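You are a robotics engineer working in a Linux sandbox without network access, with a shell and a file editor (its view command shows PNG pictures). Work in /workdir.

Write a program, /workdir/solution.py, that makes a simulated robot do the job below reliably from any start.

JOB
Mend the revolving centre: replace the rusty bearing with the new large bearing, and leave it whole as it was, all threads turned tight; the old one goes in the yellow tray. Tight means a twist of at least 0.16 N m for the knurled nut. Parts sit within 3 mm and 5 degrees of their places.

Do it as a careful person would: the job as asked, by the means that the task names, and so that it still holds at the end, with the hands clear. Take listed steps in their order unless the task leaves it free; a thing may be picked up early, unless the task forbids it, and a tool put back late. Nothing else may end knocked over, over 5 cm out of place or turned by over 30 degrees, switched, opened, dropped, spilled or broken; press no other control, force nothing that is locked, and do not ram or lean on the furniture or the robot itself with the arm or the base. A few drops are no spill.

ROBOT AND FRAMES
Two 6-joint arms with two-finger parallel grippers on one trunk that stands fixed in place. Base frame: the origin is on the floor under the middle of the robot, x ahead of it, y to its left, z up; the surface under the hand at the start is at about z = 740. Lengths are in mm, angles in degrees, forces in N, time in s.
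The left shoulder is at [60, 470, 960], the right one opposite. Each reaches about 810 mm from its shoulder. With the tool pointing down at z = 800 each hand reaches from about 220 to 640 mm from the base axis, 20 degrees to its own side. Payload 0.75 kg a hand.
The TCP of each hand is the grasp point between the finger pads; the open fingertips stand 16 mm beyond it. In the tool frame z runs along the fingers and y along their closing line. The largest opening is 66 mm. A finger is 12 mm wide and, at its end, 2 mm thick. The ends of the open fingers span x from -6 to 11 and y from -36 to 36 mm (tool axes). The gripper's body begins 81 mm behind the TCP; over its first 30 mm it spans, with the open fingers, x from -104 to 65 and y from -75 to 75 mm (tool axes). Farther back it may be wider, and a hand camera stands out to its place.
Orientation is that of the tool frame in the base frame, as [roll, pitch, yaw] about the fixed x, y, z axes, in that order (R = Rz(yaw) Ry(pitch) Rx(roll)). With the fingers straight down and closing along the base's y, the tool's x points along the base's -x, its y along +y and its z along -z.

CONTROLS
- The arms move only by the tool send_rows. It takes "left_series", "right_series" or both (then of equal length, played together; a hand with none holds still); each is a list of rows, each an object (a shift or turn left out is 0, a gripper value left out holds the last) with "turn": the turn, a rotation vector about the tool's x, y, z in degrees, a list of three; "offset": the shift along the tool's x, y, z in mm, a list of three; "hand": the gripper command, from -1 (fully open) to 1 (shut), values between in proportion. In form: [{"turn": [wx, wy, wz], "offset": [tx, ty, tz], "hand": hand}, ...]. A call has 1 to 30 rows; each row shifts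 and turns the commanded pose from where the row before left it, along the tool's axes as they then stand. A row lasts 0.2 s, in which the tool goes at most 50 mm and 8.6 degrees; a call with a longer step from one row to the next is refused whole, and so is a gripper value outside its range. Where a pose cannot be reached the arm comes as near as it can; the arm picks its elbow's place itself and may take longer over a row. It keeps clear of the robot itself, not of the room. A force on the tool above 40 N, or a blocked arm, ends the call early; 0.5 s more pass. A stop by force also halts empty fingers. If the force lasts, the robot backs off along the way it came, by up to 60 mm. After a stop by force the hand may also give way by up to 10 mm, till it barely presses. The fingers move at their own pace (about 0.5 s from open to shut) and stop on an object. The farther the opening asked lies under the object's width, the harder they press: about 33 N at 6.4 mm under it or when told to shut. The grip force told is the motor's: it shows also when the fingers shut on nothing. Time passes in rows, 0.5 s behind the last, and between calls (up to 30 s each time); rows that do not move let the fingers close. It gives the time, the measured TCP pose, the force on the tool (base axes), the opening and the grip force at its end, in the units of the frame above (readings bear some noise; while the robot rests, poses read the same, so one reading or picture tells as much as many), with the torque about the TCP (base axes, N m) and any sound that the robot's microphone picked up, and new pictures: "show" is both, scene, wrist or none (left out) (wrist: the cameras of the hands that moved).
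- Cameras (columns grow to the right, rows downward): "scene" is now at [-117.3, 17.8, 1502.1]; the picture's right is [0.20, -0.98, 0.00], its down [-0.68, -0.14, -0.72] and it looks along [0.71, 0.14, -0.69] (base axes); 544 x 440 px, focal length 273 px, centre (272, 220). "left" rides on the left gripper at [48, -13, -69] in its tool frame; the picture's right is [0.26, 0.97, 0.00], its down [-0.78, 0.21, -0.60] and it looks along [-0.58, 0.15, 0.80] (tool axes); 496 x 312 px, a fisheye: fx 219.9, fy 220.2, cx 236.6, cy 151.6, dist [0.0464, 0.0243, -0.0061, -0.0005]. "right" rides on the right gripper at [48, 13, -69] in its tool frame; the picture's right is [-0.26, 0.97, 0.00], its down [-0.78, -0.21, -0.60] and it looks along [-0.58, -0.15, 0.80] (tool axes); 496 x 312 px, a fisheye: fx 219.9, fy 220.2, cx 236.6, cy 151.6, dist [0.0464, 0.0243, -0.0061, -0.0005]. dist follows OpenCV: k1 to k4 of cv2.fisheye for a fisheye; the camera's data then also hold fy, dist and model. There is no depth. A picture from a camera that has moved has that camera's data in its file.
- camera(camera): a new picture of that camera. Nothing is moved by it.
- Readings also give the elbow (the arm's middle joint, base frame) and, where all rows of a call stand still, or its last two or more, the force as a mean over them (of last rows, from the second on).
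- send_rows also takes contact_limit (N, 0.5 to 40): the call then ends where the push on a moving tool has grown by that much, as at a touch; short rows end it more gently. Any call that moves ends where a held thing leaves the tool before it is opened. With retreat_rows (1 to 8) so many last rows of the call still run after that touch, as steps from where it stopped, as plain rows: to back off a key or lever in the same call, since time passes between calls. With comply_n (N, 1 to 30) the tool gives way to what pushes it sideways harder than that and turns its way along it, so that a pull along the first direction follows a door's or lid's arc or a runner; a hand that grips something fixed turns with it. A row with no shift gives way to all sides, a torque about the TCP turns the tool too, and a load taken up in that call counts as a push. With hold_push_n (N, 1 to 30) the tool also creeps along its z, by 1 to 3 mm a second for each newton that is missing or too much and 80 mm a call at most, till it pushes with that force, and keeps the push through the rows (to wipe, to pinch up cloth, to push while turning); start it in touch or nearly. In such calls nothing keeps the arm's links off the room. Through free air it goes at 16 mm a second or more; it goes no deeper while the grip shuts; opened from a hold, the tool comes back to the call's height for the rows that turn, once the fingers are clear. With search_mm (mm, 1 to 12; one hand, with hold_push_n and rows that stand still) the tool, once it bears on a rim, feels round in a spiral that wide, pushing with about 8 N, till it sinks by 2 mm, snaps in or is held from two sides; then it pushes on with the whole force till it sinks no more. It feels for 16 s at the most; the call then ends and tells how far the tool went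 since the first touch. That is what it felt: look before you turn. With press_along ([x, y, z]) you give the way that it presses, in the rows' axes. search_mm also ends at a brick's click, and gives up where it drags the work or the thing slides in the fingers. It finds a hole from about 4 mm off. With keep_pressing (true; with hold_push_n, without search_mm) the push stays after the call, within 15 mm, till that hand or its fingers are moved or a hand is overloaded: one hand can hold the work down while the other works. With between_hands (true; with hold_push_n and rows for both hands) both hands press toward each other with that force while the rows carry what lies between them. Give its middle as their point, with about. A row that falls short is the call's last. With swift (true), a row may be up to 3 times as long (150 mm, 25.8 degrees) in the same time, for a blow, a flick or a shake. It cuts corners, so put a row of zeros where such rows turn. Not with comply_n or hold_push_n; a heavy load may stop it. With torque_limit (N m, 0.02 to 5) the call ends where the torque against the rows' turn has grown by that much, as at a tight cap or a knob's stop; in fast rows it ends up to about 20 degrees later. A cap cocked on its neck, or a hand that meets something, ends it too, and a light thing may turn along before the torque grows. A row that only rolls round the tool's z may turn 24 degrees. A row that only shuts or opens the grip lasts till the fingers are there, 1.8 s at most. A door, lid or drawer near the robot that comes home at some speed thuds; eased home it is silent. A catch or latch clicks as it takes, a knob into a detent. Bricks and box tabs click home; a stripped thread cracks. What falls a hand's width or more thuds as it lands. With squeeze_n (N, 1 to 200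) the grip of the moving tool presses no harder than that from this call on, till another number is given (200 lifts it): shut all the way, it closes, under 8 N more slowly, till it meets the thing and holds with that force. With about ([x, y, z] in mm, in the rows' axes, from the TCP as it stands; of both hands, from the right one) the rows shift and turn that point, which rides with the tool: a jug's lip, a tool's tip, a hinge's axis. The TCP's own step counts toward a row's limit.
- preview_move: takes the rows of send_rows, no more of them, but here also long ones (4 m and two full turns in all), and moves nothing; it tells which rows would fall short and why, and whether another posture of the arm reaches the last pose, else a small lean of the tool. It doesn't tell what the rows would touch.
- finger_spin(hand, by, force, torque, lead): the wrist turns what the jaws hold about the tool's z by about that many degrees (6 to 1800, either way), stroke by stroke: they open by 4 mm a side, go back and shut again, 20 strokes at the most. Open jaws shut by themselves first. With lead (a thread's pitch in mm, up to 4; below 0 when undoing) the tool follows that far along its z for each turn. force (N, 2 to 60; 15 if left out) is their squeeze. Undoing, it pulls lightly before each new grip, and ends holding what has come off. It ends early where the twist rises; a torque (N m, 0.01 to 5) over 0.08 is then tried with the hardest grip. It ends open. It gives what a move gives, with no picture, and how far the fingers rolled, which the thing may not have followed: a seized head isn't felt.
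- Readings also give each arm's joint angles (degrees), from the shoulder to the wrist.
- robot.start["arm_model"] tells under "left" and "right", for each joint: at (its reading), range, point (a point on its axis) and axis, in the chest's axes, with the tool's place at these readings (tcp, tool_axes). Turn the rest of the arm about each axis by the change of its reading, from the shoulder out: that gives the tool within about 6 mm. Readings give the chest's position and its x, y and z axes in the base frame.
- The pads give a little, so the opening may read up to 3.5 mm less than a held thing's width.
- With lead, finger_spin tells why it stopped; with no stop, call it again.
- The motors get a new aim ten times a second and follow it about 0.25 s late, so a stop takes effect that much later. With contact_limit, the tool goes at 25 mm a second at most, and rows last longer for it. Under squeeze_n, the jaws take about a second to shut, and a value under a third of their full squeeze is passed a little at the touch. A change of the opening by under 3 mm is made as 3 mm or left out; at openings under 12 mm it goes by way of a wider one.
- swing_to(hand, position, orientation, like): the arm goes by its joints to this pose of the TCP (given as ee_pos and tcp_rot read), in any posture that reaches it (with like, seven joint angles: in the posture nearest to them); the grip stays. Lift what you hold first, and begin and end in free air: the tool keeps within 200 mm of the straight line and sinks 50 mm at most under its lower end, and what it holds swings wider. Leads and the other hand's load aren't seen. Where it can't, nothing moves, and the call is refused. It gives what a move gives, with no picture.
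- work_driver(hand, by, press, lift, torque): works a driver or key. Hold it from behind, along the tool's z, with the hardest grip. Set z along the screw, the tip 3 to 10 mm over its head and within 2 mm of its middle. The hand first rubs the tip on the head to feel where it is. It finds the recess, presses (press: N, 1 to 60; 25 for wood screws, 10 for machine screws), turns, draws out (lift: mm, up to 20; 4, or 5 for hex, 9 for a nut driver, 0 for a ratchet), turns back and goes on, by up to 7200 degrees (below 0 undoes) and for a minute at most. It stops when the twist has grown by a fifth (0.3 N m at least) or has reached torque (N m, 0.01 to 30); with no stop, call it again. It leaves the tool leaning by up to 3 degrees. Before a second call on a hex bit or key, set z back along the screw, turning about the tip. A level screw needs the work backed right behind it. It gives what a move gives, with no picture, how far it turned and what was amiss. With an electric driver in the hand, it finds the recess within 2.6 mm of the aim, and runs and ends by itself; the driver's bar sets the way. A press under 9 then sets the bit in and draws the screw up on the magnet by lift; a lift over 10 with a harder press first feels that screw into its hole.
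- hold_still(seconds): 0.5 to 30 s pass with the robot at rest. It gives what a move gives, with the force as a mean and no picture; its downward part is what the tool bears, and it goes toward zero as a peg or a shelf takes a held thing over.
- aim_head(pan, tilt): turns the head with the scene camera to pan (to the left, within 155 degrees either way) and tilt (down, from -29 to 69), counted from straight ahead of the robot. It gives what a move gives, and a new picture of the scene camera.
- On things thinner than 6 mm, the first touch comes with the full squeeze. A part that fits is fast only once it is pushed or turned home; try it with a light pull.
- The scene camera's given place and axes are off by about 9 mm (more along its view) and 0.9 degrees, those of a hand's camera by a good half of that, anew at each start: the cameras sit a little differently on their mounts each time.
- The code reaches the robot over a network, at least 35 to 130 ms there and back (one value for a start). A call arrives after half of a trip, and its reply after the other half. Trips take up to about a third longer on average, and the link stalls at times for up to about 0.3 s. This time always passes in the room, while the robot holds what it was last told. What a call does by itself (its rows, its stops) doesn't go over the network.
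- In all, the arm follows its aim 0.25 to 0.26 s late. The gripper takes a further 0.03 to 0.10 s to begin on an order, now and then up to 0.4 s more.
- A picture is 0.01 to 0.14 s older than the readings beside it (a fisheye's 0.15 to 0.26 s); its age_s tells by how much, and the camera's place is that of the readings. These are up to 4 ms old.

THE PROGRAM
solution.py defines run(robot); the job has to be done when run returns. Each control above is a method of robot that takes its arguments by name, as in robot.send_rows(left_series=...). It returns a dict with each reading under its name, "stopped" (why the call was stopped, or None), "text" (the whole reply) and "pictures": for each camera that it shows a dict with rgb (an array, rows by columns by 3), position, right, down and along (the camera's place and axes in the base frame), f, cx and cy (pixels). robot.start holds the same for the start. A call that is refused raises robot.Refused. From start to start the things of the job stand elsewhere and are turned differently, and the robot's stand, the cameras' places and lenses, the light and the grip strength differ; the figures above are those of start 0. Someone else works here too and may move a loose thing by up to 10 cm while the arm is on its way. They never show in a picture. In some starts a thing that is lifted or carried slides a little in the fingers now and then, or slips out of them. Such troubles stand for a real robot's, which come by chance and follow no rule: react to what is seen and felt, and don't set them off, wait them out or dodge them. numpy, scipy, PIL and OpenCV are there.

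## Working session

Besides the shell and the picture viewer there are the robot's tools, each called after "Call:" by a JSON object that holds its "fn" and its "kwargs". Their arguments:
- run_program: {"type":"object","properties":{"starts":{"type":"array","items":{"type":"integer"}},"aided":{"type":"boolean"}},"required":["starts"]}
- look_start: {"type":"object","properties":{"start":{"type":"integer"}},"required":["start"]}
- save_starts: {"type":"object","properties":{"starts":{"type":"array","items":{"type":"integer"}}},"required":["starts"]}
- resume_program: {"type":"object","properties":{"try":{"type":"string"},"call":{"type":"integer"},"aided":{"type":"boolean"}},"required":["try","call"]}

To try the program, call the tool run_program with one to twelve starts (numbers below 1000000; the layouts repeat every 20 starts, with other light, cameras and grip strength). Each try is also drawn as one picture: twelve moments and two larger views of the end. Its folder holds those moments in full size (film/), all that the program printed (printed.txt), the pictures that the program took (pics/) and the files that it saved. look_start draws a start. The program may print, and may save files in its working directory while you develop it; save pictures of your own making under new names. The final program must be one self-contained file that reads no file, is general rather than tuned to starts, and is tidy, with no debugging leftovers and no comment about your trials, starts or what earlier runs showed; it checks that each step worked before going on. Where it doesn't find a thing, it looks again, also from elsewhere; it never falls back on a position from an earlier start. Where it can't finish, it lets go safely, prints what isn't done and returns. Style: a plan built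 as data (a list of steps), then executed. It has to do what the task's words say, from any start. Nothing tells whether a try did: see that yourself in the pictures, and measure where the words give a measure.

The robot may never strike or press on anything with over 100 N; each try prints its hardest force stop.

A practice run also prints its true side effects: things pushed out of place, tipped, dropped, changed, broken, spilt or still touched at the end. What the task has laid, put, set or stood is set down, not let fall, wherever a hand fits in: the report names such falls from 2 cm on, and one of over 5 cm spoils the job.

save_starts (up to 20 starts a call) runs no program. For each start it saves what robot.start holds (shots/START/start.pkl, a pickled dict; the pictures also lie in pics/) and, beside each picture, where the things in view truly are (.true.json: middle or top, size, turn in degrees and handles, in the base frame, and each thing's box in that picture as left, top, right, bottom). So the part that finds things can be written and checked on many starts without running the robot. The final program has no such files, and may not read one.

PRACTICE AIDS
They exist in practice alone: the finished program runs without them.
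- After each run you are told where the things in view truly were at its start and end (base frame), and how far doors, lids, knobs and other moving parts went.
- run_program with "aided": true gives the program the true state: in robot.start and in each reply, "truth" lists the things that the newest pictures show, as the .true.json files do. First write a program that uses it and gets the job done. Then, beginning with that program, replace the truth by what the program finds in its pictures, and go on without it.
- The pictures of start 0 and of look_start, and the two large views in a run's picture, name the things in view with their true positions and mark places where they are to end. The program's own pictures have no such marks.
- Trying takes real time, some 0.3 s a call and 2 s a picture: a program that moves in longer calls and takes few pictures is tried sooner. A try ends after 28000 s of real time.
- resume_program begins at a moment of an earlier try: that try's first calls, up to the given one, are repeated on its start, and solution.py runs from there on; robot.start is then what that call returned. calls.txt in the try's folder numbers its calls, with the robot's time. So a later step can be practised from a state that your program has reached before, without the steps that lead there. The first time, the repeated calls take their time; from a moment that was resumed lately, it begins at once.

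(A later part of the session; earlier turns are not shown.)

Call:
{"fn": "run_program", "kwargs": {"starts": [1], "aided": true}}

```text
start 1: the program ran to its end; ended at 392 s after 53 calls; force stops 0; side effects: none; picture: runs/005_start1/film.png
truly, at the start (base frame, mm): large bearing middle [531.0, 57.0, 745.0], turned 49.0 degrees; cone head middle [480.0, 140.0, 829.0], turned -90.0 degrees; flanged collar middle [480.0, 140.0, 852.0], turned -90.0 degrees; knurled nut middle [480.0, 140.0, 871.0], turned -90.0 degrees; scrap tray top [386.0, 19.0, 744.0], turned -157.0 degrees; yellow tray middle [386.0, 19.0, 752.0], turned -157.0 degrees
truly, at the end (base frame, mm): large bearing middle [531.0, 57.0, 745.0], turned 49.0 degrees; cone head middle [480.0, 140.0, 829.0], turned -90.0 degrees; flanged collar middle [480.0, 140.0, 852.0], turned -90.0 degrees; knurled nut middle [480.0, 140.0, 879.0], turned -36.0 degrees; scrap tray top [386.0, 19.0, 744.0], turned -157.0 degrees; yellow tray middle [386.0, 19.0, 752.0], turned -157.0 degrees; leaflet middle [731.0, 257.0, 873.0], turned -96.0 degrees
.2   0.1   0.08 -0.03] at [ -0.56  -0.71 146.45] tilt 0.54
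{'name': 'knurled nut', 'centre': [480.0, 140.0, 874.0], 'size': [28.0, 28.0, 14.0], 'yaw': -96.0, 'tilt': 0, 'foot_top_z': [867.0, 881.0]}
['clock: 195.9', 'left_ft_force: [-1.8, 0.8, -0.2]', 'left_mean force: [-0.94, 0.38, -0.25]', 'left_moment: [-0.04, -0.06, 0.01]', 'left_opening: 42.0', 'left_grip_force: 0.0', 'left_joint angles: [37.6, 37.6, 0.0, 65.7, 3.3, 73.0, 147.9]', 'fingers rolled: -360.0', 'strokes: 5']
41 spin share 0.67 jump [ 0.07 -0.27 -0.77  0.05  0.06 -0.04] at [ -0.47   0.33 149.41] tilt 0.48
{'name': 'knurled nut', 'centre': [480.0, 140.0, 876.0], 'size': [28.0, 28.0, 14.0], 'yaw': -99.0, 'tilt': 0, 'foot_top_z': [869.0, 883.0]}
['clock: 235.4', 'left_ft_force: [-0.7, 0.9, 0.1]', 'left_mean force: [-1.08, 0.73, -0.44]', 'left_moment: [0.01, -0.03, -0.01]', 'left_opening: 62.9', 'left_grip_force: 0.1', 'left_joint angles: [37.6, 37.8, 0.0, 65.2, 3.4, 73.5, 146.6]', 'fingers rolled: -360.0', 'strokes: 3']
44 spin share 0.66 jump [-0.07  0.2   0.36  0.01 -0.01  0.02] at [ -0.46   0.17 150.24] tilt 0.67
{'name': 'knurled nut', 'centre': [480.0, 140.0, 877.0], 'size': [28.0, 28.0, 14.0], 'yaw': -98.0, 'tilt': 0, 'foot_top_z': [870.0, 884.0]}
['clock: 318.2', 'left_ft_force: [1.9, -1.4, 0.9]', 'left_mean force: [2.3, -1.69, 0.85]', 'left_moment: [0.0, 0.06, -0.02]', 'left_opening: 66.0', 'left_grip_force: 0.0', 'left_joint angles: [37.0, 39.1, 0.0, 61.9, 3.7, 75.2, 38.8]', 'fingers rolled: -237.0', 'strokes: 4']
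47 spin share 0.69 jump [ 0.08  0.28  0.15 -0.01  0.   -0.01] at [  8.13  -0.92 156.65] tilt 0.29
{'name': 'knurled nut', 'centre': [480.0, 140.0, 878.0], 'size': [28.0, 28.0, 14.0], 'yaw': 158.0, 'tilt': 0, 'foot_top_z': [871.0, 885.0]}
['clock: 387.4', 'left_ft_force: [1.4, -0.7, 0.4]', 'left_mean force: [0.53, -0.43, 0.31]', 'left_moment: [-0.03, 0.06, 0.0]', 'left_opening: 66.0', 'left_grip_force: 0.1', 'left_joint angles: [37.5, 38.8, 0.0, 63.7, 4.3, 73.9, 147.1]', 'fingers rolled: -153.0', 'strokes: 4']
50 spin share 0.70 jump [-0.36  0.11 -0.07  0.01 -0.05  0.  ] at [  0.82  -4.06 149.73] tilt 0.94
{'name': 'knurled nut', 'centre': [480.0, 140.0, 879.0], 'size': [28.0, 28.0, 14.0], 'yaw': -36.0, 'tilt': 0, 'foot_top_z': [872.0, 886.0]}
53 up share 0.71 jump [-0.12  0.09  0.05  0.   -0.    0.01] at [  1.57  -3.75 174.15] tilt 0.69
{'name': 'knurled nut', 'centre': [480.0, 140.0, 879.0], 'size': [28.0, 28.0, 14.0], 'yaw': -36.0, 'tilt': 0, 'foot_top_z': [872.0, 886.0]}
```

```bash
cd /workdir; ls; ls dev runs; wc -l dev/*.py
```

```text
__pycache__
dev
pics
runs
shots
solution.py
start0
dev:
an1.py
an2.py
build.sh
cal_finger.py
cal_stand.py
cam.py
core.py
dbg.py
exp1.py
fit.py
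kin.py
mont.py
plot.py
standfit.pkl

runs:
002_start0
003_start0
004_start0
004_start1
004_start11
004_start2
004_start3
004_start4
004_start8
004_start9
005_start1
   21 dev/an1.py
   27 dev/an2.py
   62 dev/cal_finger.py
   92 dev/cal_stand.py
   36 dev/cam.py
  651 dev/core.py
   24 dev/dbg.py
   40 dev/exp1.py
   37 dev/fit.py
   29 dev/kin.py
   20 dev/mont.py
   17 dev/plot.py
 1056 total
```

```bash
cd /workdir; cat dev/core.py
```

```text
import cv2
import numpy as np
from scipy.spatial import ConvexHull
from scipy.spatial.transform import Rotation

UP = np.array([0.0, 0.0, 1.0])


class Trouble(Exception):
    """A step did not work."""


def note(*words):
    print(*words)


# ---------------------------------------------------------------- geometry

def turn(vector):
    """Rotation matrix of a rotation vector in degrees."""
    return cv2.Rodrigues(np.radians(np.asarray(vector, float)))[0]


def turn_of(matrix):
    return Rotation.from_matrix(matrix).as_rotvec(degrees=True)


def pose(position=(0, 0, 0), axes=None):
    result = np.eye(4)
    result[:3, 3] = position
    if axes is not None:
        result[:3, :3] = axes
    return result


def inverse(frame):
    return pose(-frame[:3, :3].T @ frame[:3, 3], frame[:3, :3].T)


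def apply(frame, points):
    return np.asarray(points, float) @ frame[:3, :3].T + frame[:3, 3]


def nudge(step):
    """Frame of a six-vector: shift in mm, then turn in degrees."""
    return pose(step[:3], turn(step[3:6]))


def step_of(frame):
    return np.r_[frame[:3, 3], turn_of(frame[:3, :3])]


def gap(goal, now):
    """Shift and turn from one pose to another, in the axes they are given in."""
    return np.r_[goal[:3, 3] - now[:3, 3], turn_of(goal[:3, :3] @ now[:3, :3].T)]


def shifted(frame, by):
    return pose(frame[:3, 3] + by, frame[:3, :3])


def slope(function, at, size=1e-3):
    base = function(at)
    return base, np.array([(function(at + size * e) - base) / size for e in np.eye(len(at))]).T


def hand_axes(heading, lean=0.0):
    """Fingers down, the camera looking towards heading, the tips leaning that way."""
    return turn([0, 0, heading]) @ turn([0, -lean, 0]) @ np.diag([-1.0, 1.0, -1.0])


def tilt(frame):
    return np.degrees(np.arccos(np.clip(abs(frame[2, 2]), 0, 1)))


# ---------------------------------------------------------------- pictures

class Picture:
    def __init__(self, data):
        self.rgb = data["rgb"]
        self.smooth = cv2.GaussianBlur(self.rgb.astype(np.float32), (0, 0), 0.7)
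        self.focal = np.array([data["f"], data.get("fy", data["f"])])
        self.centre = np.array([data["cx"], data["cy"]])
        self.dist = data.get("dist")
        self.size = np.array(self.rgb.shape[1::-1])
        axes = np.c_[data["right"], data["down"], data["along"]]
        self.frame = pose(data["position"], Rotation.from_matrix(axes).as_matrix())

    def _stretch(self, angle):
        k, s = self.dist, angle * angle
        return 1 + s * (k[0] + s * (k[1] + s * (k[2] + s * k[3])))

    def project(self, points):
        """Pixels of points given in the camera's frame."""
        if self.dist is None:
            return points[..., :2] / np.maximum(points[..., 2:], 1) * self.focal + self.centre
        off = np.hypot(points[..., 0], points[..., 1]) + 1e-9
        angle = np.minimum(np.arctan2(off, points[..., 2]), 1.6)
        scale = angle * self._stretch(angle) / off
        return points[..., :2] * scale[..., None] * self.focal + self.centre

    def rays(self, pixels):
        flat = (np.asarray(pixels, float) - self.centre) / self.focal
        off = np.hypot(flat[..., 0], flat[..., 1]) + 1e-9
        angle = np.arctan(off) if self.dist is None else off
        for _ in range(0 if self.dist is None else 10):
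            angle = off / self._stretch(angle)
        return np.concatenate([flat * (np.sin(angle) / off)[..., None], np.cos(angle)[..., None]], -1)

    def inside(self, pixels, margin=4):
        framed = np.all((pixels > margin) & (pixels < self.size - 1 - margin), -1)
        if self.dist is None:
            return framed
        return framed & (np.linalg.norm(pixels - self.centre, axis=-1) < 245)

    def sample(self, pixels, image=None):
        x, y = pixels[..., 0].astype(np.float32), pixels[..., 1].astype(np.float32)
        return cv2.remap(self.smooth if image is None else image, x, y, cv2.INTER_LINEAR,
                         borderMode=cv2.BORDER_REPLICATE)


# ---------------------------------------------------------------- edge models

ANY, BLUE, DARK = 0, 1, 2


def segment(start, end, count, kind=ANY):
    """Edge samples as rows of point, direction and kind."""
    start, end = np.array(start, float), np.array(end, float)
    share = ((np.arange(count) + 0.5) / count)[:, None]
    along = np.tile((end - start) / np.linalg.norm(end - start), (count, 1))
    return np.c_[start + share * (end - start), along, np.full(count, kind)]


def circle(radius, height, count, kind=ANY):
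    angle = (np.arange(count) + 0.5) * 2 * np.pi / count
    x, y, zero = np.cos(angle), np.sin(angle), np.zeros(count)
    return np.c_[radius * x, radius * y, zero + height, -y, x, zero, zero + kind]


def limbs(low, high, eye, count):
    """The two outlines of a cylinder or cone between two (radius, height) points."""
    taper = (high[0] - low[0]) / (high[1] - low[1])
    cosine = (low[0] + taper * (eye[2] - low[1])) / (np.hypot(eye[0], eye[1]) + 1e-9)
    if abs(cosine) > 0.95:
        return np.zeros((0, 7))
    edges = []
    for side in (1, -1):
        angle = np.arctan2(eye[1], eye[0]) + side * np.arccos(cosine)
        out = np.array([np.cos(angle), np.sin(angle)])
        edges.append(segment(np.r_[low[0] * out, low[1]], np.r_[high[0] * out, high[1]], count))
    return np.vstack(edges)


class Turned:
    """A body of revolution: its outer profile as (radius, height) from the foot up, and its bore."""

    def __init__(self, profile, bore=0.0, rings=(), outlined=True):
        self.profile = np.array(profile, float)
        self.bore = bore
        self.rings = rings
        self.outlined = outlined
        self.radius = self.profile[:, 0].max()
        self.height = self.profile[-1, 1]

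    def edges(self, eye):
        found = [np.zeros((0, 7))]
        for radius, height in self.rings:
            found.append(circle(radius, height, int(12 + 2.2 * radius)))
        for low, high in zip(self.profile[:-1], self.profile[1:]):
            if self.outlined and high[1] - low[1] > 3:
                found.append(limbs(low, high, eye, int((high[1] - low[1]) / 2.5)))
        return np.vstack(found)

    def hides(self, points, eye, grow):
        levels = self.profile[:, 1] + 1e-6 * np.arange(len(self.profile))
        heights = np.linspace(levels[0] - grow, levels[-1] + grow, int(levels[-1] - levels[0]) + 3)
        radii = np.interp(heights, levels, self.profile[:, 0]) + grow
        ray = eye - points
        rise = np.where(np.abs(ray[:, 2]) < 1e-3, 1e-3, ray[:, 2])
        share = (heights - points[:, 2:]) / rise[:, None]
        off = np.hypot(points[:, :1] + share * ray[:, :1], points[:, 1:2] + share * ray[:, 1:2])
        hit = ((off < radii) & (off > self.bore - grow) & (share > 0) & (share < 1)).any(1)
        share = -(points[:, :2] * ray[:, :2]).sum(1) / ((ray[:, :2] ** 2).sum(1) + 1e-9)
        near = points + np.clip(share, 0, 1)[:, None] * ray
        wall = np.interp(near[:, 2], heights, radii, left=-1, right=-1)
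        return hit | ((np.hypot(near[:, 0], near[:, 1]) < wall) & (share > 0) & (share < 1))


class Plate:
    """The stand's blue plate with its four bolts and its label."""
    HALF = (40.2, 60.2)
    TOP = 11.1

    def edges(self, eye):
        found = []
        for out in np.array([[1, 0], [0, 1], [-1, 0], [0, -1]]):
            side = np.array([-out[1], out[0]])
            half, length = np.abs(out) @ self.HALF, np.abs(side) @ self.HALF - 4
            facing = eye[:2] @ out > half
            height = 1.2 if facing else 8.8
            edge = segment(np.r_[out * half - side * length, height],
                           np.r_[out * half + side * length, height], int(0.7 * length), BLUE)
            if out[0] == -1:
                edge = edge[np.abs(np.abs(edge[:, 1]) - 40.5) > 4.5]
                if facing:
                    edge[np.abs(edge[:, 1]) < 40, 2] = 8.3
            found.append(edge)
        angle = np.radians(60 * np.arange(7))
        for bolt in np.array([[1, 1], [1, -1], [-1, 1], [-1, -1]]) * [26.2, 46.5]:
            corners = bolt + 5.78 * np.c_[np.cos(angle), np.sin(angle)]
            for a, b in zip(corners[:-1], corners[1:]):
                middle = (a + b) / 2
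                height = self.TOP if (eye[:2] - middle) @ (middle - bolt) > 0 else 14.4
                found.append(segment(np.r_[b, height], np.r_[a, height], 3, BLUE))
        return np.vstack(found)

    def hides(self, points, eye, grow):
        return np.zeros(len(points), bool)


class Fingers:
    """Both fingers at one opening, in the tool's frame."""
    TIP = 16.0
    BLADE = ConvexHull([(-1.2, 0, 16), (8.6, 0, 16), (8.6, 2.2, 16), (-1.2, 2.2, 16), (-29, 7.5, -60),
                        (20, 5.6, -40), (20, 27, -40), (-29, 27, -60), (15, 8, -64)]).equations
    KNUCKLE = ConvexHull([(x, y, z) for y in (6, 36) for x, z in
                          ((20, -39), (26.5, -45), (28, -51), (25, -58), (25, -81), (-20, -81))]).equations

    def __init__(self, opening):
        self.half = opening / 2

    def edges(self, eye):
        found = []
        for side in (1, -1):
            for start, end, count in (((7.5, 0, 16), (0, 0, 16), 10),
                                      ((-1.85, 0.23, 14), (-19.2, 5, -34), 36),
                                      ((13.73, 13.5, -10), (8.95, 3.1, 14), 24)):
                ends = (np.array([start, end]) + [0, self.half, 0]) * [1, side, 1]
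                found.append(segment(*ends[::side], count, DARK))
        return np.vstack(found)

    def hides(self, points, eye, grow):
        hit = np.zeros(len(points), bool)
        for side in (1, -1):
            start = points * [1, side, 1] - [0, self.half, 0]
            ray = eye * [1, side, 1] - [0, self.half, 0] - start
            for faces in (self.BLADE, self.KNUCKLE):
                outside = start @ faces[:, :3].T + faces[:, 3] - grow
                closing = ray @ faces[:, :3].T
                share = -outside / np.where(np.abs(closing) < 1e-9, 1e-9, closing)
                enter = np.maximum(np.where(closing < 0, share, 0).max(1), 0)
                hit |= enter < np.minimum(np.where(closing >= 0, share, 1).min(1), 1)
        return hit


# ---------------------------------------------------------------- fitting models to a picture

class Fit:
    """Moves a group of bodies as one until their edges lie on those of a picture.

    bodies are (shape, frame in the group); screens are (shape, frame in the camera) that hide them.
    """

    def __init__(self, picture, bodies, screens=()):
        self.picture, self.bodies, self.screens = picture, bodies, screens

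    def visible(self, frame):
        eye = inverse(frame)[:3, 3]
        found = []
        for shape, place in self.bodies:
            edges = shape.edges(apply(inverse(place), eye))
            if isinstance(shape, Turned):
                edges = edges[~shape.hides(edges[:, :3], apply(inverse(place), eye), -0.35)]
            edges[:, :3], edges[:, 3:6] = apply(place, edges[:, :3]), edges[:, 3:6] @ place[:3, :3].T
            for other, spot in self.bodies:
                if other is not shape and len(edges):
                    back = inverse(spot)
                    grow = 1.2 if isinstance(shape, Plate) else -0.2
                    edges = edges[~other.hides(apply(back, edges[:, :3]), apply(back, eye), grow)]
            found.append(edges)
        edges = np.vstack(found)
        points = apply(frame, edges[:, :3])
        seen = self.picture.inside(self.picture.project(points))
        for shape, place in self.screens:
            back = inverse(place)
            seen &= ~shape.hides(apply(back, points), back[:3, 3], 1.0)
        return edges[seen]

    def pixels(self, frame, edges):
        spots = self.picture.project(apply(frame, edges[:, :3]))
        along = self.picture.project(apply(frame, edges[:, :3] + 0.3 * edges[:, 3:6])) - spots
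        along /= np.linalg.norm(along, axis=1)[:, None] + 1e-9
        return spots, along

    def contrast(self, spots, along, kinds, reach):
        """Edge strength across each sample, by half pixels."""
        across = along[:, ::-1] * [-1, 1]
        steps = np.arange(-reach - 1.5, reach + 1.6, 0.5)
        line = spots[:, None] + steps[None, :, None] * across[:, None]
        colour = sum(self.picture.sample(line + side * along[:, None]) for side in (-1, 0, 1)) / 3
        change = (colour[:, 4:] + colour[:, 3:-1] - colour[:, 1:-3] - colour[:, :-4]) / 3
        strength = np.select([kinds[:, None] == BLUE, kinds[:, None] == DARK],
                             [change[..., 0] - change[..., 2], change.mean(2)],
                             0.6 * np.linalg.norm(change, axis=2))
        return steps[2:-2], np.maximum(strength, 0), across

    def match(self, frame, edges, reach):
        spots, along = self.pixels(frame, edges)
        steps, strength, across = self.contrast(spots, along, edges[:, 6], reach)
        middle = strength[:, 1:-1]
        peak = (middle >= strength[:, :-2]) & (middle > strength[:, 2:])
        merit = peak * np.sqrt(middle) * np.exp(-0.5 * (steps[1:-1] / (0.7 * reach)) ** 2)
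        rows, best = np.arange(len(edges)), merit.argmax(1) + 1
        a, b, c = (strength[rows, best + k] for k in (-1, 0, 1))
        offset = steps[best] + 0.25 * np.clip((a - c) / np.minimum(a - 2 * b + c, -1e-6), -1, 1)
        weight = np.clip((b - 1.5) / 6, 0, 1) * (merit.max(1) > 0)
        return spots + offset[:, None] * across, across, weight

    def refine(self, prior, spread, step, reaches):
        """Step from the prior pose, its information, and the weight and share of matched samples."""
        stiffness = np.linalg.inv(spread)
        for reach in reaches:
            edges = self.visible(prior @ nudge(step))
            if len(edges) < 12:
                return step, np.zeros((6, 6)), 0.0, 0.0
            targets, across, weight = self.match(prior @ nudge(step), edges, reach)

            def miss(x):
                spots = self.picture.project(apply(prior @ nudge(x), edges[:, :3]))
                return ((spots - targets) * across).sum(1)

            error, jacobian = slope(miss, step)
            for _ in range(4):
                trust = weight / (1 + (error / (0.25 * reach + 0.2)) ** 2) ** 2 / max(1, reach / 3) ** 2
                information = jacobian.T @ (jacobian * trust[:, None])
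                change = np.linalg.solve(information + stiffness,
                                         jacobian.T @ (trust * error) + stiffness @ step)
                step, error = step - change, error - jacobian @ change
        close = np.exp(-0.5 * (error / 0.8) ** 2)
        return step, information, float((close * weight).sum()), float((close * np.sqrt(weight)).mean())

    def solve(self, prior, spread, tries=0):
        """Best fit from the prior and from further guesses scattered over its spread."""
        edges = self.visible(prior)
        if len(edges) < 12:
            return Found(prior, np.zeros(6), np.zeros((6, 6)), 0.0, 0.0)
        guesses = [np.zeros(6)]
        if tries:
            guesses += self.scatter(prior, spread, edges, tries)
        results = [self.refine(prior, spread, guess, (6, 4, 3)) for guess in guesses]
        stiffness = np.linalg.inv(spread)
        step = max(results, key=lambda r: r[2] - 0.5 * r[0] @ stiffness @ r[0])[0]
        return Found(prior, *self.refine(prior, spread, step, (2.5, 2)))

    def scatter(self, prior, spread, edges, keep):
        """The steps out of many random ones whose edges lie best on the blurred picture's."""
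        edges = edges[::len(edges) // 150 + 1]
        spots, along = self.pixels(prior, edges)
        across = along[:, ::-1] * [-1, 1]
        _, jacobian = slope(lambda x: self.picture.project(apply(prior @ nudge(x), edges[:, :3])).ravel(),
                            np.zeros(6))
        random = np.random.default_rng(0)
        root = np.linalg.cholesky(spread)
        steps = random.normal(size=(4000, 6)) @ root.T * 1.2
        for blur, shrink in ((2.5, 0.25), (1.5, 0.08), (1.0, 0)):
            image = cv2.GaussianBlur(self.picture.smooth, (0, 0), blur)
            moved = spots + (steps @ jacobian.T).reshape(len(steps), -1, 2)
            change = (self.picture.sample(moved + blur * across, image)
                      - self.picture.sample(moved - blur * across, image))
            strength = np.select([edges[:, 6] == BLUE, edges[:, 6] == DARK],
                                 [change[..., 0] - change[..., 2], change.mean(2)],
                                 0.4 * np.linalg.norm(change, axis=2))
            order = np.argsort(-np.clip(strength, -25, 25).mean(1))
            if shrink:
                steps = np.repeat(steps[order[:40]], 50, 0)
                steps += random.normal(size=steps.shape) @ root.T * shrink
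        chosen = []
        for index in order:
            if all(np.abs(jacobian @ (steps[index] - other)).max() > 3 for other in chosen):
                chosen.append(steps[index])
            if len(chosen) == keep:
                break
        return chosen


class Found:
    def __init__(self, prior, step, information, weight, share):
        self.frame = prior @ nudge(step)
        self.step, self.information, self.weight, self.share = step, information, weight, share


def spread_of(*sigmas):
    return np.diag(np.square(np.array(sigmas, float)))


# ---------------------------------------------------------------- one arm

JOINTS = [0, 1, 3, 4, 5, 6]
STAND, ZERO, MOUNT, LOCAL = slice(0, 6), slice(6, 12), slice(12, 18), slice(18, 24)
LOCAL_SPREAD = spread_of(0.4, 0.4, 0.6, 0.12, 0.12, 0.15)


class Arm:
    """Moves one arm to true poses in the stand's frame.

    A Kalman filter learns from pictures where the stand is, the joints' zero errors, the camera's
    mount and a small local rest. The joints' sag and friction are learnt from the readings.
    """

    def __init__(self, robot, side, stand):
        self.robot, self.side, self.stand = robot, side, stand
        start = robot.start
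        model = start["arm_model"][side]
        chest = np.array(start["chest position"])
        self.home = np.array(model["at"])[JOINTS]
        self.limits = np.array(model["range"])[JOINTS]
        self.points = np.array(model["point"])[JOINTS] + chest
        self.axes = np.array(model["axis"])[JOINTS]
        self.axes /= np.linalg.norm(self.axes, axis=1)[:, None]
        self.tool = pose(model["tcp"] + chest, Rotation.from_matrix(np.array(model["tool_axes"]).T).as_matrix())
        self.read(start)
        self.mount = inverse(self.nominal(self.joints)) @ Picture(start["pictures"][side]).frame
        self.state = np.zeros(24)
        self.spread = spread_of(14, 14, 7, 0.7, 0.7, 3, 1, 0.7, 0.7, 3, 3, 3, 6, 4, 5, 0.4, 0.4, 0.4, *[1] * 6)
        self.spread[LOCAL, LOCAL] = LOCAL_SPREAD
        self.sag = np.array([0.0, -1.1, -0.7, 0.0, 0.15, 0.0])
        self.friction = np.array([0.45, 0.85, 0.55, 0.15, 0.15, 0.4])
        self.aim = self.joints.copy()
        self.command = self.nominal(self.aim)
        self.seen_from = self.joints.copy()
        self.grip = -1.0

    # kinematics

    def nominal(self, joints, jacobian=False):
        frame, axes, points = np.eye(4), [], []
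        for axis, point, angle in zip(self.axes, self.points, joints - self.home):
            axes.append(frame[:3, :3] @ axis)
            points.append(frame[:3, :3] @ point + frame[:3, 3])
            rotation = turn(axis * angle)
            frame = frame @ pose(point - rotation @ point, rotation)
        frame = frame @ self.tool
        if not jacobian:
            return frame
        axes = np.array(axes)
        return frame, np.vstack([np.radians(np.cross(axes, frame[:3, 3] - points).T), axes.T])

    def actual(self, joints, state=None):
        state = self.state if state is None else state
        frame = self.nominal(joints + state[ZERO])
        return inverse(self.stand @ nudge(state[STAND])) @ frame @ nudge(state[LOCAL])

    def camera_in_tool(self, state=None):
        return nudge((self.state if state is None else state)[MOUNT]) @ self.mount

    def camera(self, state=None):
        return self.actual(self.joints, state) @ self.camera_in_tool(state)

    @property
    def where(self):
        return self.actual(self.joints)

    def solve_nominal(self, goal, joints):
        for _ in range(40):
            frame, jacobian = self.nominal(joints, True)
            error = gap(goal, frame)
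            if np.abs(error).max() < 0.005:
                return joints
            change = np.linalg.solve(jacobian.T @ jacobian + 1e-5 * np.eye(6), jacobian.T @ error)
            joints = joints + change * min(1, 15 / np.abs(change).max())
        return None

    def solve(self, goal, joints=None):
        """Joint readings at which the tool is truly at goal, or None."""
        joints = self.joints if joints is None else joints
        frame = self.stand @ nudge(self.state[STAND]) @ goal @ inverse(nudge(self.state[LOCAL]))
        joints = self.solve_nominal(frame, joints + self.state[ZERO])
        return None if joints is None else joints - self.state[ZERO]

    # readings

    def read(self, reply):
        side = self.side
        joints = np.array(reply[side + "_joint angles"])[JOINTS]
        axes = Rotation.from_euler("xyz", reply[side + "_tcp_rot"], degrees=True).as_matrix()
        frame, jacobian = self.nominal(joints, True)
        weight = np.array([8.0, 8, 8, 15, 15, 15])
        error, jacobian = gap(pose(reply[side + "_ee_pos"], axes), frame) * weight, jacobian * weight[:, None]
        self.joints = joints + np.linalg.solve(jacobian.T @ jacobian + 900 * np.eye(6), jacobian.T @ error)
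        self.opening = reply[side + "_opening"]
        self.force = np.array(reply.get(side + "_mean force", reply[side + "_ft_force"]))
        self.moment = np.array(reply[side + "_moment"])
        self.reply = reply
        return reply

    def rows(self, series, **options):
        return self.read(self.robot.send_rows(**{self.side + "_series": series}, **options))

    def picture(self):
        picture = Picture(self.rows([{}], show="wrist")["pictures"][self.side]
                          if False else self._shot())
        return picture

    def _shot(self):
        self.rows([{}])
        return self.robot.camera(camera=self.side)["pictures"][self.side]

    # learning from pictures

    def drift(self):
        """Lets the local rest fade with the way gone since the last picture."""
        way = np.linalg.norm((self.joints - self.seen_from) * [1, 1, 1, 1, 1, 0.4])
        self.seen_from = self.joints.copy()
        keep = np.exp(-way / 25 - 0.03)
        self.state[LOCAL] *= keep
        self.spread[LOCAL] *= keep
        self.spread[:, LOCAL] *= keep
        self.spread[LOCAL, LOCAL] += LOCAL_SPREAD * (1 - keep ** 2)

    def learn(self, predict, picture, bodies, screens, least):
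        """Fits bodies whose pose in the camera follows from the state, and updates the state."""
        prior = predict(self.state)
        _, jacobian = slope(lambda state: step_of(inverse(prior) @ predict(state)), self.state)
        spread = jacobian @ self.spread @ jacobian.T + spread_of(0.1, 0.1, 0.1, 0.03, 0.03, 0.03)
        fit = Fit(picture, bodies, screens)
        found = fit.solve(prior, spread, 6 if np.trace(spread[:3, :3]) > 9 else 0)
        if found.share < least:
            found = fit.solve(prior, 4 * spread, 6)
            self.spread[LOCAL, LOCAL] *= 4 if found.share >= least else 1
        found.good = found.share >= least and found.weight > 20
        self.last_fit = fit, found
        if not found.good:
            return found
        noise = np.linalg.inv(0.5 * found.information + 1e-4 * np.eye(6))
        measured = found.step + np.linalg.solve(found.information + 1e-4 * np.eye(6),
                                                np.linalg.solve(spread, found.step))
        noise += spread_of(0.1, 0.1, 0.1, 0.03, 0.03, 0.03)
        state = self.state
        for _ in range(3):
            expected, jacobian = slope(lambda x: step_of(inverse(prior) @ predict(x)), state)
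            gain = self.spread @ jacobian.T @ np.linalg.inv(jacobian @ self.spread @ jacobian.T + noise)
            state = self.state + gain @ (measured - expected - jacobian @ (self.state - state))
        self.state = state
        self.spread = self.spread - gain @ jacobian @ self.spread
        self.spread = (self.spread + self.spread.T) / 2
        return found

    def finger_screen(self):
        return Fingers(self.opening), inverse(self.camera_in_tool())

    # moving

    def lag(self, joints):
        """How far the aim lies from the joints in the middle of their friction band."""
        return self.sag

    def send(self, aims, **options):
        series = []
        for aim in aims:
            frame = self.nominal(aim)
            move = step_of(inverse(self.command) @ frame)
            parts = int(max(np.linalg.norm(move[:3]) / 48, np.linalg.norm(move[3:]) / 8.4)) + 1
            origin = self.command
            for part in range(1, parts + 1):
                frame = origin @ nudge(move * part / parts)
                row = step_of(inverse(self.command) @ frame)
                series.append({"offset": row[:3].tolist(), "turn": row[3:].tolist()})
                self.command = frame
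            self.aim = aim
        for first in range(0, len(series), 30):
            if self.rows(series[first:first + 30], **options)["stopped"]:
                self.forget_aim()
                return False
        return True

    def forget_aim(self):
        self.aim = self.joints + self.sag
        self.command = self.nominal(self.aim)

    def track(self, goals, pace):
        """Joint readings along straight lines through the goals."""
        path, here, joints = [], self.where, self.joints
        for goal in goals:
            move = gap(goal, here)
            count = int(np.ceil(1.3 * max(np.linalg.norm(move[:3]) / pace, np.linalg.norm(move[3:]) / 6, 0.1)))
            for share in (np.arange(count) + 1) / count:
                share -= 0.6 * np.sin(2 * np.pi * share) / (2 * np.pi)
                joints = self.solve(pose(here[:3, 3] + share * move[:3], turn(share * move[3:]) @ here[:3, :3]),
                                    joints)
                if joints is None:
                    raise Trouble("a pose is out of reach")
                path.append(joints)
            here = goal
        return path

    def move(self, *goals, pace=25.0, learn=True, **options):
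        """Goes through the goals, leading each joint by its sag and friction."""
        dead = np.array([0.02, 0.06, 0.05, 0.05, 0.05, 0.3])
        aims, aim, joints, heading = [], self.aim.copy(), self.joints.copy(), np.zeros(6)
        for target in self.track(goals, pace):
            going = np.abs(target - joints) > dead
            heading = np.where(going, np.sign(target - joints), heading)
            lead = self.lag(target) + heading * self.friction
            if not aims:
                aims.append(np.where(going, joints + self.lag(target) + 0.8 * heading * self.friction, aim))
            aim, joints = np.where(going, target + lead, aim), np.where(going, target, joints)
            aims.append(aim)
        before = self.joints
        done = self.send(aims, **options)
        if done and learn:
            self.learn_lag(heading, before)
        return done

    def learn_lag(self, heading, before):
        surprise = self.aim - self.joints - self.lag(self.joints) - heading * self.friction
        moved = np.abs(self.joints - before) > 0.04
        telling = (heading != 0) & (moved | (surprise * heading > 0))
        surprise = np.where(telling, np.clip(surprise, -0.8, 0.8), 0)
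        rate = np.array([0.5, 0.5, 0.4, 0.25, 0.25, 0.4])
        self.sag += rate * surprise * [0.4, 1, 1, 0.4, 1, 0.4]
        self.friction = np.maximum(self.friction + 0.5 * rate * surprise * heading, 0.05)

    def settle(self, goal, within=0.5, tries=5):
        """Corrects until the tool rests at goal; gives what is left."""
        for attempt in range(tries + 1):
            left = gap(goal, self.where)
            if attempt == tries or (np.hypot(*left[:2]) < within and abs(left[2]) < 1.6 * within
                                    and np.abs(left[3:5]).max() < 0.4 + within / 2):
                self.settled = attempt
                return left
            self.move(goal, pace=3.0)

    def swing(self, goal):
        """Goes by the joints, after which the commanded pose is known exactly."""
        aim = self.solve(goal)
        if aim is None:
            raise Trouble("a pose is out of reach")
        aim = aim + self.sag
        frame = self.nominal(aim)
        self.read(self.robot.swing_to(
            hand=self.side, position=frame[:3, 3].tolist(), like=np.insert(aim, 2, 0).tolist(),
            orientation=Rotation.from_matrix(frame[:3, :3]).as_euler("xyz", degrees=True).tolist()))
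        self.aim, self.command = aim, frame

    def open_to(self, width):
        self.rows([{"hand": float(np.clip(1 - width / 33.3, -1, 1))}])

    def shut(self, **options):
        self.rows([{"hand": 1.0}], **options)
        self.rows([{}])
```

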